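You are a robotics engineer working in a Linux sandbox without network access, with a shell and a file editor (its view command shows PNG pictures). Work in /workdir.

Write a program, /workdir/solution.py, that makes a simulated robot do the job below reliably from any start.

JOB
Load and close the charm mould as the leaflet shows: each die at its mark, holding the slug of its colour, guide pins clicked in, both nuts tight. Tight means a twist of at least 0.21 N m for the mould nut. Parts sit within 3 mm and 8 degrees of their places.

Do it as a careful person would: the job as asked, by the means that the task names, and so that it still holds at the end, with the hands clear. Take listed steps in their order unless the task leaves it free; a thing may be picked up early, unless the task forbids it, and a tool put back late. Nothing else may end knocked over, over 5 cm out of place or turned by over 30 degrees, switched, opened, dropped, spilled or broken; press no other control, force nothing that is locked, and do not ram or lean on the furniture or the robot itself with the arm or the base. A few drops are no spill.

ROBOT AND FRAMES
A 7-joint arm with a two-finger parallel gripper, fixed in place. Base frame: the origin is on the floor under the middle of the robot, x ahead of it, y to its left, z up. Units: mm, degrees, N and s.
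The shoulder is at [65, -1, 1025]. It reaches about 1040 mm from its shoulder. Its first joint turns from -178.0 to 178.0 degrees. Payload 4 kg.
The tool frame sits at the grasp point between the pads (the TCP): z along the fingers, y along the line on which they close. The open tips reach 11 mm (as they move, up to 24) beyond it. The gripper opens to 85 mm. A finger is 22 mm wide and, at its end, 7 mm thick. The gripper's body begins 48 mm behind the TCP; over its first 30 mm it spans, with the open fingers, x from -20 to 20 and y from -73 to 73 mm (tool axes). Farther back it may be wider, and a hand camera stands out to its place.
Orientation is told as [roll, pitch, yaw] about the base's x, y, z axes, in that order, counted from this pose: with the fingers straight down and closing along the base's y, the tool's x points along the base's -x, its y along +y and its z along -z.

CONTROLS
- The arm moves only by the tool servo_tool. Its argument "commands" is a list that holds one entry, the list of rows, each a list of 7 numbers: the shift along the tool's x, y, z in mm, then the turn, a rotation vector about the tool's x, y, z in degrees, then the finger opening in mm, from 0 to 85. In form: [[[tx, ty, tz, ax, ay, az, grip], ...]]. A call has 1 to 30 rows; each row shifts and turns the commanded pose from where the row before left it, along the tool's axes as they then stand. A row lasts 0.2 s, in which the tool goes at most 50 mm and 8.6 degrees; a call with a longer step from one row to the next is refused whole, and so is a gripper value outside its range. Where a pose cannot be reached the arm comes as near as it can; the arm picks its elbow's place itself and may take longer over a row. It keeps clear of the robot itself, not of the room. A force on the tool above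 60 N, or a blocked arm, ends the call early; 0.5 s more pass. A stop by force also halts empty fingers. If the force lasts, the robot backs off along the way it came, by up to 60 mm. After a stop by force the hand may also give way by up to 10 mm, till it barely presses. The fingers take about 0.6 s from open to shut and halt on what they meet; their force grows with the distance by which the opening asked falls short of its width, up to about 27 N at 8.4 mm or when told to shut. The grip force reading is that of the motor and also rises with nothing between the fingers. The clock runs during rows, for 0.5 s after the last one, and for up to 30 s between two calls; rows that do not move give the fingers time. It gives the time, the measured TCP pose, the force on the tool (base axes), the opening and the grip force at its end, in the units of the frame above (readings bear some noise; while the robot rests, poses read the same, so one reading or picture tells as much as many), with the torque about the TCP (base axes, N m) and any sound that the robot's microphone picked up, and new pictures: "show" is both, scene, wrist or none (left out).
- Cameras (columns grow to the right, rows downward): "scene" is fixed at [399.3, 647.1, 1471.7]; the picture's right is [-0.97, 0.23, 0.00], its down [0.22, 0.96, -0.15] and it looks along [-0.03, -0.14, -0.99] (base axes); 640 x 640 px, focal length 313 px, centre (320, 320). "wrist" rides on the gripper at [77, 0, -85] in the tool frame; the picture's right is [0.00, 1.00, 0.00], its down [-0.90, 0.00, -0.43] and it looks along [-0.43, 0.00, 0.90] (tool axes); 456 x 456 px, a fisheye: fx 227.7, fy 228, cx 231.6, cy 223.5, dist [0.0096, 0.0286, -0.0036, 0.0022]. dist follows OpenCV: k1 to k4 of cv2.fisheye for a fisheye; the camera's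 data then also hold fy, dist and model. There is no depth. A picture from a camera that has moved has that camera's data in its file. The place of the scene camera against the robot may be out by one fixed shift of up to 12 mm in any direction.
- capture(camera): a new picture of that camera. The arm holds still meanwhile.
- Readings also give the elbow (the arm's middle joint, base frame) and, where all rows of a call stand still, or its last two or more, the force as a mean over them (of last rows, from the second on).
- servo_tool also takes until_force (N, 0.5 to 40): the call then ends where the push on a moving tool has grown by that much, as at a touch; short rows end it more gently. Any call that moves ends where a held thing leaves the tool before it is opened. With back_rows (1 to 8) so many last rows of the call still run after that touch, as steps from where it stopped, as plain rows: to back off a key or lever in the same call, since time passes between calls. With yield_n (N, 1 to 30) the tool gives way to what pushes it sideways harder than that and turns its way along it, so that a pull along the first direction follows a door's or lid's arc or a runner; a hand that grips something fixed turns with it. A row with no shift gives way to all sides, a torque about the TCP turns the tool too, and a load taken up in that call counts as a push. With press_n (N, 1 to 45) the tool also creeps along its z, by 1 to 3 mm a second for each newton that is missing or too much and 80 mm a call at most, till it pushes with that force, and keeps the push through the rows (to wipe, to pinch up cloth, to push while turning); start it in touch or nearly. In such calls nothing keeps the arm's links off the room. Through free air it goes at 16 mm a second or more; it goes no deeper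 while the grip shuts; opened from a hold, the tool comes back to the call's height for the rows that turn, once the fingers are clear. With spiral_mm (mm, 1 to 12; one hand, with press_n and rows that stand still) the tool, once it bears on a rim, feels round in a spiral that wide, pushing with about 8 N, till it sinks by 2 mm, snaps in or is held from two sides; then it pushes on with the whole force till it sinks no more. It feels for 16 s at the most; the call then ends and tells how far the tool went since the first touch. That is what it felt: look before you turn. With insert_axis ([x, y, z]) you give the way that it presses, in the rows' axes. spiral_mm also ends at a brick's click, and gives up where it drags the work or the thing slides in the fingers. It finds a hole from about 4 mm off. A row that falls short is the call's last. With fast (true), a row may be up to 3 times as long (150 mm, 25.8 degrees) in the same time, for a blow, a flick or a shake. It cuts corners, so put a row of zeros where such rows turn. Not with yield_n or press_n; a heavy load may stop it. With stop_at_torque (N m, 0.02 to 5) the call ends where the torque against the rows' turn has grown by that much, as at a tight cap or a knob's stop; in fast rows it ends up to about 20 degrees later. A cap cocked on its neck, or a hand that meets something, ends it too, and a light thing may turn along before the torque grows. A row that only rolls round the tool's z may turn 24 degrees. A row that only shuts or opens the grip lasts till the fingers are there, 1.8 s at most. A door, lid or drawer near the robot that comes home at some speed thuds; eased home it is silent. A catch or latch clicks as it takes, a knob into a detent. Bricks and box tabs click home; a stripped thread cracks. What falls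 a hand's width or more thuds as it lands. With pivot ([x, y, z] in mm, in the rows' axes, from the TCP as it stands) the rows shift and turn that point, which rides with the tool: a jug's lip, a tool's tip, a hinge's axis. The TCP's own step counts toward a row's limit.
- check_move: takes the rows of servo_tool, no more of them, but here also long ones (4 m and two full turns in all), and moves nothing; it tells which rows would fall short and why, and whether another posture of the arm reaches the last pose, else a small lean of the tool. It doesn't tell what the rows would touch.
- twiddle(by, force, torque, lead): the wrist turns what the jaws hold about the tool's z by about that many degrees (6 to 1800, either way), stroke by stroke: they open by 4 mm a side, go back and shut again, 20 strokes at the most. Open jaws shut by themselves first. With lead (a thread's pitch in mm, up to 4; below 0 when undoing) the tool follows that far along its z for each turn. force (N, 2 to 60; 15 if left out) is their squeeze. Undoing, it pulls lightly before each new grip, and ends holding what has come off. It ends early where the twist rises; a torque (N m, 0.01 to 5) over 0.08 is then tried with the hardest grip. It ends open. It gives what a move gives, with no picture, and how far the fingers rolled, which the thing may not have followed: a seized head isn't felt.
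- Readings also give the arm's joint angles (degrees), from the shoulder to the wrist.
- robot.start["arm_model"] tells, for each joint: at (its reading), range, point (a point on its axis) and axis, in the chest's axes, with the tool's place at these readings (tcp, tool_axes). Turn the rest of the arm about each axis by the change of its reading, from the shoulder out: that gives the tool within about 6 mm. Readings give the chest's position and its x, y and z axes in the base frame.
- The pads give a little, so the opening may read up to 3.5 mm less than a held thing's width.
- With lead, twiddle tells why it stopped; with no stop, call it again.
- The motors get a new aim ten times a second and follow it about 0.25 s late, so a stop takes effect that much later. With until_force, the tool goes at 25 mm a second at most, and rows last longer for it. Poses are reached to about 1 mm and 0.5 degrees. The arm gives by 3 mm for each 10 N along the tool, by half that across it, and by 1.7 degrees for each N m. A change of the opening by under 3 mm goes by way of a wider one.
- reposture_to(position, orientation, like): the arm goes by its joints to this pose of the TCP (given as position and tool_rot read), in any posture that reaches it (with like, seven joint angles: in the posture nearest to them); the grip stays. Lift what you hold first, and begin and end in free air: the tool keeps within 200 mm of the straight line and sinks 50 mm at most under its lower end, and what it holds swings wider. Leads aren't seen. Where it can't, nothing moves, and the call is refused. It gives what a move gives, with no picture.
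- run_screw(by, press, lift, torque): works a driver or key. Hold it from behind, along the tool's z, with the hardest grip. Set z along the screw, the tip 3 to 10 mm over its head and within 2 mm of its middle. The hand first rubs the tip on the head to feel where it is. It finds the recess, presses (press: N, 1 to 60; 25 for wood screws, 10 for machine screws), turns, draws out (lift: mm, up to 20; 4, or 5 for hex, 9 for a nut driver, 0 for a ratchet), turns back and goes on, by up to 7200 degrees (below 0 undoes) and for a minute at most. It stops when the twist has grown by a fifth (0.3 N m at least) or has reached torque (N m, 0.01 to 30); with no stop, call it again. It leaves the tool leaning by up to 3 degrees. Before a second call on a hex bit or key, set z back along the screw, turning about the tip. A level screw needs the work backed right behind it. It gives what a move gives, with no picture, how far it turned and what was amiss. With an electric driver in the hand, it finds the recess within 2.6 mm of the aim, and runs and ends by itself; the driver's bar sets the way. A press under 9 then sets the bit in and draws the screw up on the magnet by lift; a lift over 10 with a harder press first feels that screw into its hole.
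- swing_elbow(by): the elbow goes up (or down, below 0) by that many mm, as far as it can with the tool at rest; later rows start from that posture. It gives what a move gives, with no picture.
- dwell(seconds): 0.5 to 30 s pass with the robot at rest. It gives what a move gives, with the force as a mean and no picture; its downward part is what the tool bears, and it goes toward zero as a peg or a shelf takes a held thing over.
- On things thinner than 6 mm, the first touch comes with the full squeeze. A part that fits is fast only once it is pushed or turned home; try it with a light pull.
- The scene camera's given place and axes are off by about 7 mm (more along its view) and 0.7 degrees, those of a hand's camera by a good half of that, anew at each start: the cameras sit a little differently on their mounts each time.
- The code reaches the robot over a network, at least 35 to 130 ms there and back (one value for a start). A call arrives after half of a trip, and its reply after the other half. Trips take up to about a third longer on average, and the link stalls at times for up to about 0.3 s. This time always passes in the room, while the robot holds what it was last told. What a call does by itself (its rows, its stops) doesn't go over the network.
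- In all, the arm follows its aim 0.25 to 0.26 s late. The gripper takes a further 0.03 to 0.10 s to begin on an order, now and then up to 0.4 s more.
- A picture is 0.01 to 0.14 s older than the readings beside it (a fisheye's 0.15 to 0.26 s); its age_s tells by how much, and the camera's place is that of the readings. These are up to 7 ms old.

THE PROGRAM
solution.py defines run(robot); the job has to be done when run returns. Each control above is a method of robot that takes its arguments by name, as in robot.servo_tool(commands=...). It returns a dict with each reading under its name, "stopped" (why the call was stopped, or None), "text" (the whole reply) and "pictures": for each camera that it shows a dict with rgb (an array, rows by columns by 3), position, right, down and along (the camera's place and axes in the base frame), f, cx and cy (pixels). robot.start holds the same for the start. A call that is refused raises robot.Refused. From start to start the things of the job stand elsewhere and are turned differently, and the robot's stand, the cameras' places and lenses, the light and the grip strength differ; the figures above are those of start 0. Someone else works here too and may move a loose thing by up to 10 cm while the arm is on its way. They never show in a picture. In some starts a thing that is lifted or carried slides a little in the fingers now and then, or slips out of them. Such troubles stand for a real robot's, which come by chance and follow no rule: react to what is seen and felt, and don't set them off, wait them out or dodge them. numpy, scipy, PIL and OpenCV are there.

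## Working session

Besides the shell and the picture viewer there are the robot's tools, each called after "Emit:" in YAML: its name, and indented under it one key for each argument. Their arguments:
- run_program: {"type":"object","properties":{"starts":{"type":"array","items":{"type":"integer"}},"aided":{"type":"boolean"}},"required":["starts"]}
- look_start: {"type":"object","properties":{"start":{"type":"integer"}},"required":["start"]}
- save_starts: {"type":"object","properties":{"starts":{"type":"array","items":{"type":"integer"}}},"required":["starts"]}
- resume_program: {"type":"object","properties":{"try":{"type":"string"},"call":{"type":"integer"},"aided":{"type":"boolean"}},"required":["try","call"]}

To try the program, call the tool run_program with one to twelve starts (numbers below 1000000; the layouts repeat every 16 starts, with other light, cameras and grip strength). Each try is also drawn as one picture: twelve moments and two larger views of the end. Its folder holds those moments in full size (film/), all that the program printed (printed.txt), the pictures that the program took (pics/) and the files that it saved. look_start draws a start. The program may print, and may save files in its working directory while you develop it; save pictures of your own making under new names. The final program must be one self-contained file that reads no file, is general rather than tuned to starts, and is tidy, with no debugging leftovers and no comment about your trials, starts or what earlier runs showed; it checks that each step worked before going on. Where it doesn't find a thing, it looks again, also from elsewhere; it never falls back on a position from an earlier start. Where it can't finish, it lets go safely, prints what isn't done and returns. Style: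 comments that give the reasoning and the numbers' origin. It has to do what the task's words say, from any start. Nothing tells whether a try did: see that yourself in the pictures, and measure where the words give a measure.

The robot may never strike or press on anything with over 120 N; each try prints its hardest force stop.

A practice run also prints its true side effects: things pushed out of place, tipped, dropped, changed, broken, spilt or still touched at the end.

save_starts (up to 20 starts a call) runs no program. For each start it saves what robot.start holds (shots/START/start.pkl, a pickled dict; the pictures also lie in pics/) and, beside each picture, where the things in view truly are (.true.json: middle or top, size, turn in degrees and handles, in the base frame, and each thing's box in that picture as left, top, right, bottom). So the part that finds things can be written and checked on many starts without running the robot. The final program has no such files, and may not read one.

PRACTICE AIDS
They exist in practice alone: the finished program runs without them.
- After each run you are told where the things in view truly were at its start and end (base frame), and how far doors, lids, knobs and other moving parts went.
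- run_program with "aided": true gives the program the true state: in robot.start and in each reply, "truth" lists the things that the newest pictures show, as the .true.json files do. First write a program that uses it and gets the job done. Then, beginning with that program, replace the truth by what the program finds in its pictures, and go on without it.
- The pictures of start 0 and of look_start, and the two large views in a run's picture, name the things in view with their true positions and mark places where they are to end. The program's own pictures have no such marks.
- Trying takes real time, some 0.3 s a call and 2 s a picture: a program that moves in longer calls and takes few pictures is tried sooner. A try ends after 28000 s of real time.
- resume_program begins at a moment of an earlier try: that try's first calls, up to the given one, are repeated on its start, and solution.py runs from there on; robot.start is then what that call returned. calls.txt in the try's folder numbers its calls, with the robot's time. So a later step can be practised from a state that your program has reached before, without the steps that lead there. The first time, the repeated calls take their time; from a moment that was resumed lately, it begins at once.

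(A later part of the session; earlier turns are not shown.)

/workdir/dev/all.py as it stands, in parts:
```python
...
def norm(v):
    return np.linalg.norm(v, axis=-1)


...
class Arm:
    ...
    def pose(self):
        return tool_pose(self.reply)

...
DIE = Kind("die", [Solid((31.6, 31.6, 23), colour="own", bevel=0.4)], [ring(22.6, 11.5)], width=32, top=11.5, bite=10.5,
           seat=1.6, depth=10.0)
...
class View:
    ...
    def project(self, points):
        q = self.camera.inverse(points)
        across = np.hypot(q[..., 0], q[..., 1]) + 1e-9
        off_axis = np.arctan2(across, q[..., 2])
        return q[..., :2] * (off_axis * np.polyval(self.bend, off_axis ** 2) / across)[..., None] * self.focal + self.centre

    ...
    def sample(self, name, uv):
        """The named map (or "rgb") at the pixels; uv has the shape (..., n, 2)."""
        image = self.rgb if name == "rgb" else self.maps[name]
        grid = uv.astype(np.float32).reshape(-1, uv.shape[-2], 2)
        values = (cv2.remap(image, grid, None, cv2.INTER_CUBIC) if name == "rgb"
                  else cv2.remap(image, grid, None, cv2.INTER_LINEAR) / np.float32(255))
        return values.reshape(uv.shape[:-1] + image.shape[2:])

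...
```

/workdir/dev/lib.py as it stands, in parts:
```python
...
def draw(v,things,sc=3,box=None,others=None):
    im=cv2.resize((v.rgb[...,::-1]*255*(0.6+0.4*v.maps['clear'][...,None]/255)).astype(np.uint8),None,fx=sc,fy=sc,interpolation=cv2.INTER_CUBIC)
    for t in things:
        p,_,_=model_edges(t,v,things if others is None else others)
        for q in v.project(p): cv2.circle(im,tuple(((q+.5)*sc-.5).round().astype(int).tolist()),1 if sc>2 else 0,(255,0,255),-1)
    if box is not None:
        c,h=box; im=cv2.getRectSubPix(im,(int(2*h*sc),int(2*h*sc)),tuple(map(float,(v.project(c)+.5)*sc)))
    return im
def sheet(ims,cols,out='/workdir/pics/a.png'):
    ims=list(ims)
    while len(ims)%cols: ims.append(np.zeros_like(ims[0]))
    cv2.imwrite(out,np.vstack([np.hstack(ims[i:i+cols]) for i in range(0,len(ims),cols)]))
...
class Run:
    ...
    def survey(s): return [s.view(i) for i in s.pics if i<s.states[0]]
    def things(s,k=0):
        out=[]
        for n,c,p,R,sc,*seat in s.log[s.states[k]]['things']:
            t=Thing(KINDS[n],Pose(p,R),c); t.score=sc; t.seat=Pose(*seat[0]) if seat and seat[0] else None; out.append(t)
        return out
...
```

```bash
cd /workdir/dev; python dg.py 014_start66 242 300 | grep -v ' 1 \[' | cut -c1-140; echo; python dg.py 014_start66 346 426 | grep -E 'sat|play|SETB' | cut -c1-140
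```

```text
 [242] 522.4 15 [134.1,603.3,906.2] [0.1,12.1,-7.4] F [0.22,-0.06,-0.17] w 35.6 PIC
 base 0.82 [ 0.11 -0. 0. ] err[-0.2 0.3 0.2] tilt 0/0 yaw0.1
< reach_nut cpu 10.37 lean 12 225.0
 [244] 524.4 2 [134.8,603.2,895.3] [0.1,12.1,-7.4] F [-0.8,0.7,0.2] w 35.6 
 [245] 525.6 1 {uf5} [132.3,604.0,882.3] [0.1,12.1,-7.4] F [0.5,0.1,-0.3] w 35.6 
 [247] 533.2 30 {sat0.3} [137.8,600.4,881.4] [0.0,12.4,127.7] F [2.0,-3.3,1.4] w 26.1 
 [249] 541.3 30 [131.1,606.8,879.1] [0.3,12.3,-7.1] F [-0.9,0.0,-0.3] w 35.3 
 [251] 549.0 30 {sat0.3} [136.1,601.0,878.9] [0.1,12.4,128.0] F [2.3,-4.7,-2.5] w 26.1 
 [253] 557.0 30 [131.2,608.1,881.5] [0.9,12.3,-7.3] F [-0.1,0.0,-0.2] w 35.4 
 [255] 564.7 30 {sat0.3} [134.2,603.8,880.4] [-0.1,12.1,127.7] F [-0.6,-1.9,-0.7] w 25.9 
 [257] 572.4 30 [132.9,603.4,878.7] [0.2,12.0,-6.9] F [0.2,0.1,-0.1] w 35.2 
 [259] 580.0 30 {sat0.3} [133.0,604.6,878.0] [-0.5,11.6,127.9] F [-0.7,5.5,0.3] w 26.0 
 [261] 588.1 30 [134.2,601.3,879.6] [-0.3,12.0,-7.3] F [0.4,-0.1,0.2] w 35.4 
 [263] 595.8 30 {sat0.3} [132.5,605.2,879.3] [0.0,11.7,128.1] F [0.0,9.2,0.6] w 25.9 
 [265] 603.8 30 [133.9,600.2,876.0] [-0.6,11.8,-7.5] F [1.0,2.1,0.6] w 35.8 
 [267] 611.7 30 {sat0.3} [133.1,603.3,875.7] [0.2,11.9,128.3] F [2.7,10.9,-0.3] w 26.2 
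 [269] 619.8 30 [131.9,602.0,876.5] [-0.6,12.2,-7.3] F [0.1,-0.2,-0.4] w 35.3 
 [271] 627.6 30 {sat0.3} [135.3,600.1,875.1] [0.4,12.6,127.4] F [3.0,-7.8,1.4] w 26.2 
 [273] 635.7 30 [130.2,607.5,875.1] [0.1,12.4,-6.7] F [-1.0,-3.3,-0.2] w 36.1 
 [275] 643.4 30 {sat0.3} [132.1,603.7,874.5] [0.4,12.5,127.8] F [-4.8,-13.0,0.8] w 26.1 
 [277] 651.4 30 [136.7,610.5,877.4] [1.5,12.0,-7.3] F [-0.6,-2.0,0.2] w 35.5 
 [279] 655.9 14 {sat0.3} [127.8,603.1,875.5] [-0.1,11.8,-107.9] F [-7.0,-12.3,3.2] w 26.0 
 [281] 660.8 14 [138.0,607.1,873.6] [1.1,11.8,-7.3] F [0.3,-0.2,-0.1] w 35.2 
 [282] 661.8 2 [137.2,606.0,904.8] [1.1,11.8,-7.4] F [0.0,-0.5,-1.2] w 35.2 
< screw cpu 0.58 tight False
 [284] 663.8 2 [129.5,603.6,899.4] [-0.2,11.9,-7.2] F [0.7,0.1,1.5] w 0.0 
 [285] 664.9 2 [129.9,604.7,898.5] [-0.2,11.9,-7.2] F [1.3,0.3,-0.5] w 0.0 
 [286] 666.5 5 {uf3} [129.8,603.9,888.2] [-0.2,11.9,-7.2] F [-0.1,-0.5,0.6] w 0.0 {STOP5 f} 
 [289] 669.4 2 [131.3,605.5,894.7] [-0.2,11.9,-7.2] F [0.8,1.2,-0.1] w 13.9 
 [290] 670.4 2 [131.0,604.5,894.9] [-0.2,11.9,-7.2] F [0.0,-0.4,-0.1] w 13.9 
 [291] 672.1 5 {uf3} [131.0,604.4,885.8] [-0.2,11.9,-7.2] F [0.1,-0.8,-0.2] w 13.9 {STOP5 f} 
< play cpu 0.05 play 3.32
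 [294] 675.0 2 [135.0,603.5,890.4] [0.2,12.2,-7.1] F [-0.6,0.0,0.0] w 36.0 
 [295] 676.1 1 {uf5} [135.3,604.1,876.0] [0.2,12.2,-7.1] F [0.2,0.0,0.4] w 36.0 
 [297] 683.8 30 {sat0.3} [135.1,603.1,877.0] [0.0,11.7,128.0] F [0.0,8.9,0.8] w 25.9 
 [299] 691.9 30 [134.3,601.6,876.6] [-0.4,12.0,-7.1] F [0.6,0.4,-0.7] w 34.9 

 [354] 807.5 12 {sat0.3} [267.1,778.7,881.2] [0.0,39.9,-142.7] F [-2.2,-4.7,-0.2] w 26.0 
 [358] 816.1 12 {sat0.3} [266.3,778.4,881.7] [0.1,39.8,-143.1] F [-0.3,-5.5,2.3] w 26.0 
 [362] 824.7 12 {sat0.3} [267.5,779.2,881.5] [0.2,40.0,-142.6] F [-1.0,-2.0,1.7] w 25.9 
 [366] 832.8 12 {sat0.3} [266.6,778.5,881.1] [0.2,39.8,-142.9] F [0.1,-3.1,-1.4] w 25.5 
 [370] 841.7 12 {sat0.3} [266.9,778.5,880.4] [-0.1,39.5,-143.1] F [-0.3,-3.0,-2.5] w 25.9 
 [374] 851.1 12 {sat0.3} [266.8,778.3,879.8] [-0.1,40.0,-142.9] F [1.5,-1.6,-2.6] w 26.2 
 [378] 860.0 12 {sat0.3} [267.0,778.4,881.2] [-0.4,39.7,-142.6] F [-1.1,-4.4,3.2] w 26.2 
 [382] 869.5 12 {sat0.3} [268.2,779.5,877.7] [0.2,40.1,-142.9] F [2.3,-0.8,-0.5] w 26.2 
 [386] 878.7 12 {sat0.3} [267.6,778.6,879.5] [0.2,40.1,-142.6] F [1.4,3.3,0.1] w 26.9 
 [390] 888.0 12 {sat0.3} [266.3,777.6,879.6] [0.1,39.8,-142.8] F [1.3,-0.3,-1.2] w 27.9 
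 [394] 895.4 12 {sat0.3} [273.1,776.9,877.3] [-0.5,40.1,-92.6] F [-1.7,0.6,0.7] w 26.7 {STOP6 the torque grew by the} 
 [398] 902.0 12 {sat0.3} [270.2,774.9,877.8] [0.0,40.1,-110.3] F [-1.6,-1.5,1.3] w 25.8 {STOP9 the torque grew by the} 
 [402] 908.4 12 {sat0.3} [274.0,777.1,877.5] [-0.2,40.2,-83.3] F [-1.5,0.2,0.1] w 26.5 {STOP5 the torque grew by the} 
< play cpu 0.04 play 5.68
 [421] 933.4 12 {sat0.3} [267.4,778.2,878.9] [0.1,40.0,-142.7] F [2.4,0.1,-0.4] w 26.5 
 [425] 943.4 12 {sat0.3} [276.3,781.1,888.5] [-0.6,40.5,-129.3] F [-1.2,-1.4,-0.2] w 0.1 {STOP12 the held thing left th} 
< screw SETBACK the arm was stopped: stopped in row 12: the held thing left the tool; the commanded pose is now the measured one
```

```bash
cd /workdir/dev; python dg.py 014_start72 399 475 T | grep -E 'sat|screw' | cut -c1-160; python dg.py 014_start69 | tail -22
```

```text
 [406] 915.5 30 {sat0.3} [173.1,425.9,874.8] [0.0,-12.3,5.3] F [3.3,0.9,-0.5] T [0.21,-0.03,0.2] w 26.4 {STOP2 the torque grew by the} 
 [410] 919.0 30 {sat0.3} [172.8,425.8,874.1] [0.1,-11.9,6.1] F [2.1,0.1,0.4] T [0.03,0.0,-0.15] w 26.2 {STOP2 the torque grew by the} 
< screw cpu 0.06 tight True
 [420] 934.2 30 {sat0.3} [305.6,607.6,872.4] [-0.1,12.1,-73.2] F [-0.9,0.6,-0.2] T [0.06,0.02,-0.23] w 25.9 {STOP11 the torque grew by the} 
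 [424] 940.1 30 {sat0.3} [306.9,604.9,874.2] [0.2,12.2,-16.1] F [-0.3,0.3,0.2] T [0.05,0.05,-0.06] w 27.4 {STOP3 the torque grew by the} 
< screw cpu 0.08 tight True
 [434] 951.5 30 {sat0.3} [171.0,425.4,874.6] [0.2,-12.3,5.9] F [2.8,1.2,-0.6] T [-0.04,0.01,-0.08] w 26.0 {STOP2 the torque grew by the} 
 [438] 955.1 30 {sat0.3} [168.0,425.5,874.7] [-0.3,-11.9,6.1] F [-0.5,-0.2,-0.1] T [0.14,-0.1,0.05] w 26.0 {STOP2 the torque grew by the} 
< screw cpu 0.06 tight True
 [449] 968.5 18 {sat0.42} [306.4,605.1,872.7] [0.1,12.3,-29.6] F [-0.2,-0.1,-0.1] T [-0.01,-0.01,-0.33] w 25.6 {STOP5 the torque grew by the} 
 [453] 974.3 14 {sat0.42} [306.8,605.1,874.3] [-0.1,12.3,-45.7] F [-1.7,-0.7,-0.6] T [-0.01,0.06,-0.32] w 25.8 {STOP8 the torque grew by the} 
 [457] 979.3 8 {sat0.42} [306.5,605.1,873.9] [0.2,12.0,-4.2] F [0.2,1.8,0.8] T [0.01,0.02,-0.29] w 25.9 {STOP3 the torque grew by the} 
< screw cpu 0.09 tight True
 [466] 988.4 18 {sat0.6} [305.3,605.6,873.5] [0.1,11.8,-23.3] F [-0.7,-0.8,0.2] T [0.03,0.05,-0.06] w 26.1 {STOP4 the torque grew by the} 
 [470] 993.4 15 {sat0.6} [303.0,607.8,873.5] [-0.3,11.9,-34.4] F [-2.0,0.0,0.2] T [-0.1,0.1,0.25] w 26.4 {STOP6 the torque grew by the} 
< screw cpu 0.06 tight True
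 fetch green slug @197 lean 0 short 0.8 off 0.6 1.0 0.3
 fetch pin @210 lean 22
 INJECT pin 0.5 
 stock [389.01 562.34 789.96] 0 @219 15
 fetch pin @235 lean 22 short 6.8 off 0.7 -0.8 1.4
 fetch pin @250 lean 0 short 5.7 off 0.6 -1.3 1.2
 fetch plate @263 lean 12 short -0.8 off 1.4 -0.3 0.3
 fetch collar @278 lean 22 short 0.2 off 0.8 0.5 0.2
 fetch collar @291 lean 0 short -0.1 off 0.5 0.8 0.1
 fetch nut @303 lean 22 
 stock [350.26 469.69 789.96] 0 @314 15
 fetch nut @330 lean 22 short 0.1 off 1.4 -1.0 0.3
 fetch nut @345 lean 0 short -0.4 off 0.3 -0.1 0.3
 reach_nut nut @358 lean 12 225.0 tight False play 0.62 tight False play 0.42
 reach_nut nut @427 lean 40 90.0 tight False play 4.18 SETBACK the jaws did not close on the nut 
 stock [187.34 783.09 789.96] 0 @545 
 stock [374.65 308.72 789.96] 1 @563 15
 reach_nut nut @587 lean 40 90.0 tight True play 0.38
 reach_nut nut @626 lean 40 90.0 tight True
 reach_nut nut @642 lean 12 225.0 tight True
 reach_nut nut @656 lean 40 90.0 tight True 
END die[-71, 0, 2]t0 slu[-71, 0, 16]t0 die[-24, -1, 2]t0 slu[-23, -1, 16]t180 die[24, -1, 2]t0 slu[24, -2, 16]t0 die[72, -1, 2]t0 slu[73, -1, 16]t0 pla[1, -1, 39]t0 col[-111, -16, 37]t0 col[113, 17, 37]t0 pin[-107, 21, 20]t1 nut[-111, -16, 47]t0 pin[108, -21, 19]t0 nut[113, 17, 47]t0
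```

```bash
cd /workdir/dev; grep -E "green die" ../runs/014_start64/dbg.txt | cut -c1-120| head -12; grep -E "^ +collar" ../runs/014_start70/dbg.txt | head -4; python dg.py 014_start78 | cut -c1-150; grep -E "^ +(pin|hover pin)" ../runs/014_start78/dbg.txt; grep -E "^ +(pin|hover pin|yellow slug|hover yellow slug)" ../runs/014_start69/dbg.txt; cat > h7.py <<'EOF'
from lib import *
r=Run('014_start64'); TH=r.things(); t=[t for t in TH if t.kind is DIE and t.colour=='green'][0]; print(t.pose.p,t.pose.R[:,2],t.score)
p=np.array([430,364,800.])
ims=[draw(v,[t],3,(p,33)) for v in sorted(r.survey(),key=lambda v:norm(v.camera.p-p))[:6]]
ims+=[cv2.getRectSubPix(cv2.resize(cv2.cvtColor(v.maps['green'],cv2.COLOR_GRAY2BGR),None,fx=3,fy=3),(198,198),tuple(map(float,v.project(p)*3))) for v in sorted(r.survey(),key=lambda v:norm(v.camera.p-p))[:6]]
for v in sorted(r.survey(),key=lambda v:norm(v.camera.p-p))[:4]:
    print(cv2.cvtColor(v.sample('rgb',v.project(p+[[13,0,11.5],[0,13,11.5],[0,0,7],[60,-60,-20]]))[None],cv2.COLOR_RGB2HSV)[0].round(2).tolist())
sheet(ims,6)
EOF
python h7.py
```

```text
   green die 0.52 err[-83.8 478.7  -4.9] tilt 83/0 yaw-33.4
> fetch green die call 60
< fetch SETBACK there is no room to grip the green die
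   green die 0.53 err[-86.4 482.3  -0.9] tilt 97/0 yaw-25.8
> fetch green die call 131
< fetch SETBACK there is no room to grip the green die
   green die 0.52 err[-82.5 474.3   0.8] tilt 92/0 yaw-42.6
> fetch green die call 158
< fetch SETBACK there is no room to grip the green die
   collar 0.90 err[-0.2 -0.8 -0.1] tilt 0/0
   collar 0.78 err[ 0.1 -0.4  0.4] tilt 90/90
   collar 0.83 err[-0.2 -0.4  0.4] tilt 90/90
   collar 0.79 err[-0.1 -0.1  0.4] tilt 90/90

 fetch red die @21 lean 0 short 2.9 short 2.5 short 2.3 off 0.5 1.0 1.2
 fetch yellow die @53 lean 0
 INJECT die 0.5 
 stock [273.61 453.93 790. ] 0 @61 15
 fetch yellow die @78 lean 0 
 stock [240.22 527.67 790. ] 1 @87 15
 fetch yellow die @113 lean 0 short 0.5 off 0.4 1.7 1.3
 fetch blue die @130 lean 0 
 stock [247.37 454.48 790. ] 0 @139 15
 fetch blue die @155 lean 0 short 0.6 off 0.7 0.6 1.0
 fetch green die @168 lean 0 short 0.7 off 0.5 0.8 0.9
 fetch red slug @183 lean 0 short 0.9 off 0.6 2.0 0.3
 fetch yellow slug @196 lean 0 short 0.6 off 1.0 0.7 0.6
 fetch blue slug @210 lean 0 short 0.8 off 0.9 1.9 0.0
 fetch green slug @223 lean 0 short 1.0 off 0.4 1.4 0.1
 fetch pin @237 lean 0 short 6.6 off 0.3 -0.3 0.5
 fetch pin @251 lean 0
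 INJECT pin 0.25 
 stock [510.29 243.34 790. ] 0 @260 15
 fetch pin @276 SETBACK the pin is not where it was 
 stock [269.52 584.94 790. ] 1 @278 15
 fetch pin @301 SETBACK there is no room to grip the pin 
 stock [533.55 162.28 790. ] 2 @302 15
 fetch pin @328 SETBACK the pin is not where it was 
 stock [271.7 596.74 790. ] 3 @331 15
 fetch pin @355 SETBACK there is no room to grip the pin 
END die[-72, -1, 2]t0 slu[-71, 0, 16]t0 die[-24, 0, 2]t0 slu[-25, 1, 16]t0 die[24, 0, 2]t0 slu[25, 0, 16]t0 die[71, 0, 2]t0 slu[72, 1, 16]t0 pla[95, 2
   pin 0.79 err[ 0.6  0.2 -0.8] tilt 1/0
   pin 0.79 err[ 0.5 -0.5 -0.4] tilt 1/0
   pin 0.80 err[-0.   0.3  0. ] tilt 0/0
   pin 0.80 err[ 0.  -0.2  0. ] tilt 0/0
   pin 0.77 err[ 0.2  0.5 -0. ] tilt 0/0
   pin 0.81 err[ 0. -0. -0.] tilt 0/0
   pin 0.82 err[ 0.4  0.5 -0. ] tilt 0/0
   pin 0.79 err[ 0.4 -0.2 -0. ] tilt 0/0
  hover pin 0.71 moved [ 0.06 -0.17 -0.  ] err[ 0.5  0.3 -0. ] tilt 0/0
  hover pin 0.68 moved [ 0.56  0.13 -0.  ] err[ 1.  -0.1 -0. ] tilt 0/0
   pin 0.43 err[-2.2 -6.1  6.7] tilt 90/1
  hover pin 0.16 moved [-0.86 -0.49  0.  ] err[-3.1 -6.6  6.7] tilt 90/1
   pin 0.55 err[ 21.1 -14.  -29. ] tilt 9/90
   pin 0.50 err[-3.2 -9.9  3.5] tilt 0/1
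  hover pin 0.29 moved [ 0.94 -0.34 -0.  ] err[ -2.3 -10.3   3.5] tilt 0/1
   pin 0.54 err[ 16.5 -19.5 -28.1] tilt 20/90
   pin 0.79 err[ 0.3  0.6 -1. ] tilt 1/0
   pin 0.66 err[ 0.6 -0.4 -0.4] tilt 1/0
   yellow slug 0.84 err[-0.6  0.7  0.5] tilt 0/0
  hover yellow slug 0.78 moved [-0.07  0.    0.  ] err[-0.7  0.7  0.5] tilt 0/0
   pin 0.80 err[-0.2  0.7 -0.1] tilt 0/0
   pin 0.61 err[ 0.5 -0.4 -0.1] tilt 0/0
   yellow slug 0.79 err[-0.1  0.4  0.5] tilt 0/180
  hover yellow slug 0.78 moved [-0.26  0.08 -0.  ] err[-0.4  0.5  0.5] tilt 0/180
   pin 0.74 err[-0.2  0.6 -0.1] tilt 0/0
   pin 0.63 err[ 0.  -0.4 -0. ] tilt 0/0
   yellow slug 0.83 err[-0.3  0.3  0.4] tilt 0/180
  hover yellow slug 0.89 moved [-0.24 -0.4  -0.  ] err[-0.6 -0.1  0.4] tilt 0/180
  hover pin 0.53 moved [-0.52  0.4  -0.  ] err[-0.7  1.  -0.1] tilt 0/0
   pin 0.76 err[ 0.2  0.6 -0.1] tilt 0/0
   pin 0.79 err[ 0.2  0.1 -0.9] tilt 0/0
  hover pin 0.66 moved [ 0.09  0.22 -0.  ] err[ 0.3  0.3 -0.9] tilt 0/0
  hover pin 0.7 moved [-0.83  1.27 -0.  ] err[-0.7  1.9 -0.1] tilt 0/0
[346.17 842.71 795.12] [-0.99  0.    0.13] 0.5195334279682368
[[108.77999877929688, 0.3400000035762787, 0.6000000238418579], [117.87999725341797, 0.3700000047683716, 0.5699999928474426], [85.20999908447266, 0.28999999165534973, 0.4099999964237213], [0.0, 0.0, 0.0]]
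[[135.32000732421875, 0.5199999809265137, 0.5600000023841858], [133.67999267578125, 0.5, 0.5600000023841858], [135.39999389648438, 0.5299999713897705, 0.28999999165534973], [34.41999816894531, 0.3799999952316284, 0.4300000071525574]]
[[132.64999389648438, 0.5099999904632568, 0.5], [133.02000427246094, 0.550000011920929, 0.49000000953674316], [200.94000244140625, 0.10000000149011612, 0.3799999952316284], [3.940000057220459, 0.6700000166893005, 0.5699999928474426]]
[[135.77999877929688, 0.47999998927116394, 0.49000000953674316], [138.1999969482422, 0.44999998807907104, 0.5099999904632568], [135.9499969482422, 0.550000011920929, 0.1899999976158142], [35.88999938964844, 0.38999998569488525, 0.4300000071525574]]
```

View /workdir/pics/a.png

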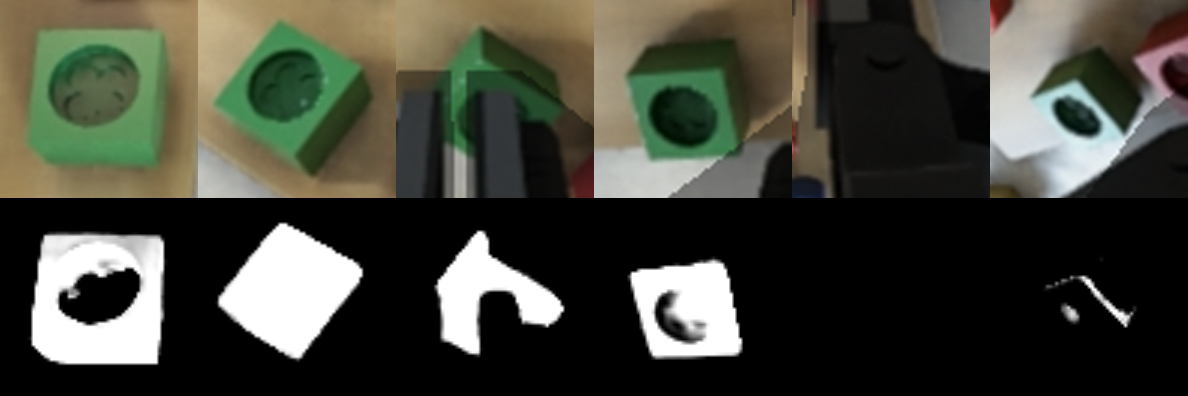

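```bash
cd /workdir/dev; wc -l src/*.py; cat src/a_basics.py src/b_arm.py
```

```text
   98 src/a_basics.py
  128 src/b_arm.py
  132 src/c_shapes.py
  208 src/d_vision.py
  204 src/e_search.py
  171 src/f_plan.py
  199 src/g_bench.py
  337 src/h_job.py
 1477 total
"""Loads and closes the charm mould.

The wrist camera is calibrated on the scene itself, every part is found by its colour and measured by
fitting its outline in several pictures, each grip is planned against a height map of what stands
around, and each placing is checked by touch and by a picture. Units: mm, degrees, N, N m.
"""
import functools
import itertools

import cv2
import numpy as np
from scipy import ndimage
from scipy.optimize import least_squares
from scipy.spatial.transform import Rotation

X, Y, UP = np.eye(3)
FINGERS_DOWN = np.diag([-1.0, 1.0, -1.0])


class Setback(Exception):
    """A step went wrong in a way that a fresh look and another try may cure."""


def turn(axis, degrees):
    """Rotation matrices about an axis; degrees may be an array."""
    vectors = np.multiply.outer(np.asarray(degrees, float), np.asarray(axis, float))
    return Rotation.from_rotvec(vectors.reshape(-1, 3), degrees=True).as_matrix().reshape(*vectors.shape, 3)


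def rotvec(matrix):
    return Rotation.from_matrix(matrix).as_rotvec(degrees=True)


def norm(v):
    return np.linalg.norm(v, axis=-1)


def unit(v):
    return v / (norm(v)[..., None] + 1e-12)


def dot(a, b):
    return np.sum(a * b, axis=-1)


def wrap(degrees):
    return (degrees + 180.0) % 360.0 - 180.0


def angle(a, b):
    return np.degrees(np.arccos(np.clip(dot(unit(a), unit(b)), -1.0, 1.0)))


def angle_about(axis, a, b):
    return np.degrees(np.arctan2(dot(np.cross(a, b), axis), dot(a, b)))


def heading(v):
    return np.degrees(np.arctan2(v[..., 1], v[..., 0]))


def swing(a, b):
    """The smallest turn that takes direction a to direction b."""
    return turn(unit(np.cross(a, b)), angle(a, b))


def ramp(value, zero, one):
    return np.clip((value - zero) / (one - zero), 0.0, 1.0)


def hand_axes(yaw, lean=0.0):
    """Fingers down, leaning about their closing line; a positive lean lifts the camera."""
    return turn(UP, yaw) @ turn(Y, lean) @ FINGERS_DOWN


class Pose:
    """A place and three axes (the columns of R). Called on points, it carries them out of its frame."""

    def __init__(self, p, R=np.eye(3)):
        self.p, self.R = np.array(p, float), np.array(R, float)

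    def __call__(self, points):
        return np.asarray(points, float) @ self.R.T + self.p

    def __matmul__(self, other):
        return Pose(self(other.p), self.R @ other.R)

    def __add__(self, shift):
        return Pose(self.p + shift, self.R)

    @property
    def inverse(self):
        return Pose(-self.p @ self.R, self.R.T)

    def turned(self, rotation, about):
        return Pose(about + rotation @ (self.p - about), rotation @ self.R)


# ---------------------------------------------------------------------------------------------- arm

def tool_pose(reply):
    return Pose(reply["position"], Rotation.from_euler("xyz", reply["tool_rot"], degrees=True).as_matrix() @ FINGERS_DOWN)


class Arm:
    """Absolute moves on top of servo_tool's relative rows."""

    def __init__(self, robot):
        self.robot = robot
        self.reply = robot.start
        self.opening, self.heard = 85.0, ""
        self.aim = self.pose
        model = robot.start["arm_model"]
        joints = np.array(model["point"], float)
        self.shoulder = np.array([*joints[0, :2], joints[1, 2]]) + robot.start["chest position"]
        self.upper = norm(joints[3] - joints[1])
        self.fore = norm(joints[5] - joints[3])
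        self.hand = norm(np.array(model["tcp"]) - joints[5])

    @property
    def pose(self):
        return tool_pose(self.reply)

    @property
    def width(self):
        return self.reply["grip_width"]

    def bearing(self, p):
        return heading(p - self.shoulder)

    def posture(self, p, R):
        """Joint angles for tool poses with the elbow straight up, and the reach left over."""
        tool = R[..., 2]
        wrist = p - self.hand * tool - self.shoulder
        span = np.minimum(norm(wrist), self.upper + self.fore - 1e-3)
        at_shoulder = np.arccos((self.upper ** 2 + span ** 2 - self.fore ** 2) / (2 * self.upper * span))
        at_elbow = np.arccos((span ** 2 - self.upper ** 2 - self.fore ** 2) / (2 * self.upper * self.fore))
        lift = np.radians(angle(wrist, UP)) - at_shoulder
        out = unit(wrist * [1, 1, 0])
        fore = np.sin(lift + at_elbow)[..., None] * out + np.cos(lift + at_elbow)[..., None] * UP
        hinge = unit(np.cross(fore, tool))
        joints = [heading(wrist), np.degrees(lift), 0 * lift, np.degrees(at_elbow),
                  angle_about(-fore, np.cross(UP, out), hinge), angle(fore, tool),
                  angle_about(-tool, hinge, -R[..., 1])]
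        return np.stack(joints, -1), self.upper + self.fore - norm(wrist)

    def strain(self, p, R):
        """0 for an easy pose, growing toward the joints' limits, infinite beyond them."""
        joints, spare = self.posture(p, R)
        q = np.abs(joints)
        near = np.stack([ramp(spare, 45, 8), ramp(q[..., 3], 125, 140), ramp(q[..., 4], 50, 100),
                         ramp(q[..., 5], 30, 12), ramp(q[..., 5], 100, 113), ramp(q[..., 6], 100, 155)])
        return np.where(near.max(0) < 1, (near ** 2).sum(0), np.inf)

    def unwound_yaw(self, pose):
        """The hand's yaw, counted so that it never jumps across the last joint's gap."""
        yaw = heading(swing(pose.R[:, 2], -UP) @ pose.R[:, 1]) - 90
        middle = self.bearing(pose.p) - 180
        return middle + wrap(yaw - middle)

    def path(self, start, end, step=48.0, degrees=8.2):
        """Poses along the straight line, spaced within a row's limits of 50 mm and 8.6 degrees."""
        yaw0, yaw1 = self.unwound_yaw(start), self.unwound_yaw(end)
        tilt0, tilt1 = (rotvec(swing(-UP, pose.R[:, 2])) for pose in (start, end))
        for count in itertools.count(max(int(np.ceil(norm(end.p - start.p) / step)), int(abs(yaw1 - yaw0) / 2 / degrees), 1)):
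            share = np.linspace(0, 1, count + 1)
            axes = Rotation.from_rotvec(tilt0 + share[:, None] * (tilt1 - tilt0), degrees=True).as_matrix() \
                @ hand_axes(yaw0 + share * (yaw1 - yaw0))
            if norm(rotvec(axes[1:] @ axes[:-1].transpose(0, 2, 1))).max() <= degrees:
                return [Pose(start.p + s * (end.p - start.p), R) for s, R in zip(share[1:], axes[1:])]

    def follow(self, poses, still=0, opening=None, **options):
        """Goes through the poses and then rests for some rows, in which the fingers go to the opening."""
        rows, last = [], self.aim
        for pose in poses:
            step = last.inverse @ pose
            rows.append([*step.p, *rotvec(step.R), self.opening])
            last = pose
        if opening is not None:
            self.opening = float(np.clip(opening, 0, 85))
        rows += [[0] * 6 + [self.opening]] * still
        show = options.pop("show", "none")
        for k in range(0, len(rows), 30):
            self.reply = self.robot.servo_tool(commands=[[[float(v) for v in row] for row in rows[k:k + 30]]],
                                               show=show if k + 30 >= len(rows) else "none", **options)
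            self.heard += self.reply.get("heard", "")
            if self.reply["stopped"] or any("out of reach" in key for key in self.reply):
                self.aim = self.pose
                return False
        # Pressing and feeling shift the commanded pose unseen; the arm follows to about 1 mm otherwise.
        self.aim = last if norm(self.pose.p - last.p) < 2.5 else self.pose
        return True

    def move(self, pose, step=48.0, **options):
        return self.follow(self.path(self.aim, pose, step), **options)

    def shift(self, by, step=48.0, **options):
        return self.move(self.aim + by, step, **options)

    def grip(self, opening):
        self.follow([], still=1, opening=opening)

    def settle(self, goal):
        """Goes to the pose. The joints stick and slip by about 0.7 mm, so only a larger miss is worth mending."""
        went = self.move(goal, step=20, still=1)
        off = goal.p - self.pose.p
        return went and (norm(off[:2]) < 0.8 or self.shift(0.7 * off, still=1))

    def press(self, newtons, down, poses=(), **options):
        """Pushes along the direction with a steady force, at rest or through the poses."""
        self.follow(poses, still=3, press_n=newtons, insert_axis=(down @ self.aim.R).tolist(), **options)
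        self.aim = self.pose

    def square_elbow(self):
        """Turning the hand lets the elbow creep sideways, toward the post on the robot's stand."""
        pose, swivel = self.pose, self.reply["joint angles"][2]
        if -40 < swivel < 22:
            return
        try:
            self.reply = self.robot.reposture_to(position=self.reply["position"], orientation=self.reply["tool_rot"],
                                                 like=self.posture(pose.p, pose.R)[0].tolist())
        except self.robot.Refused:
            return
        self.aim = self.pose
```

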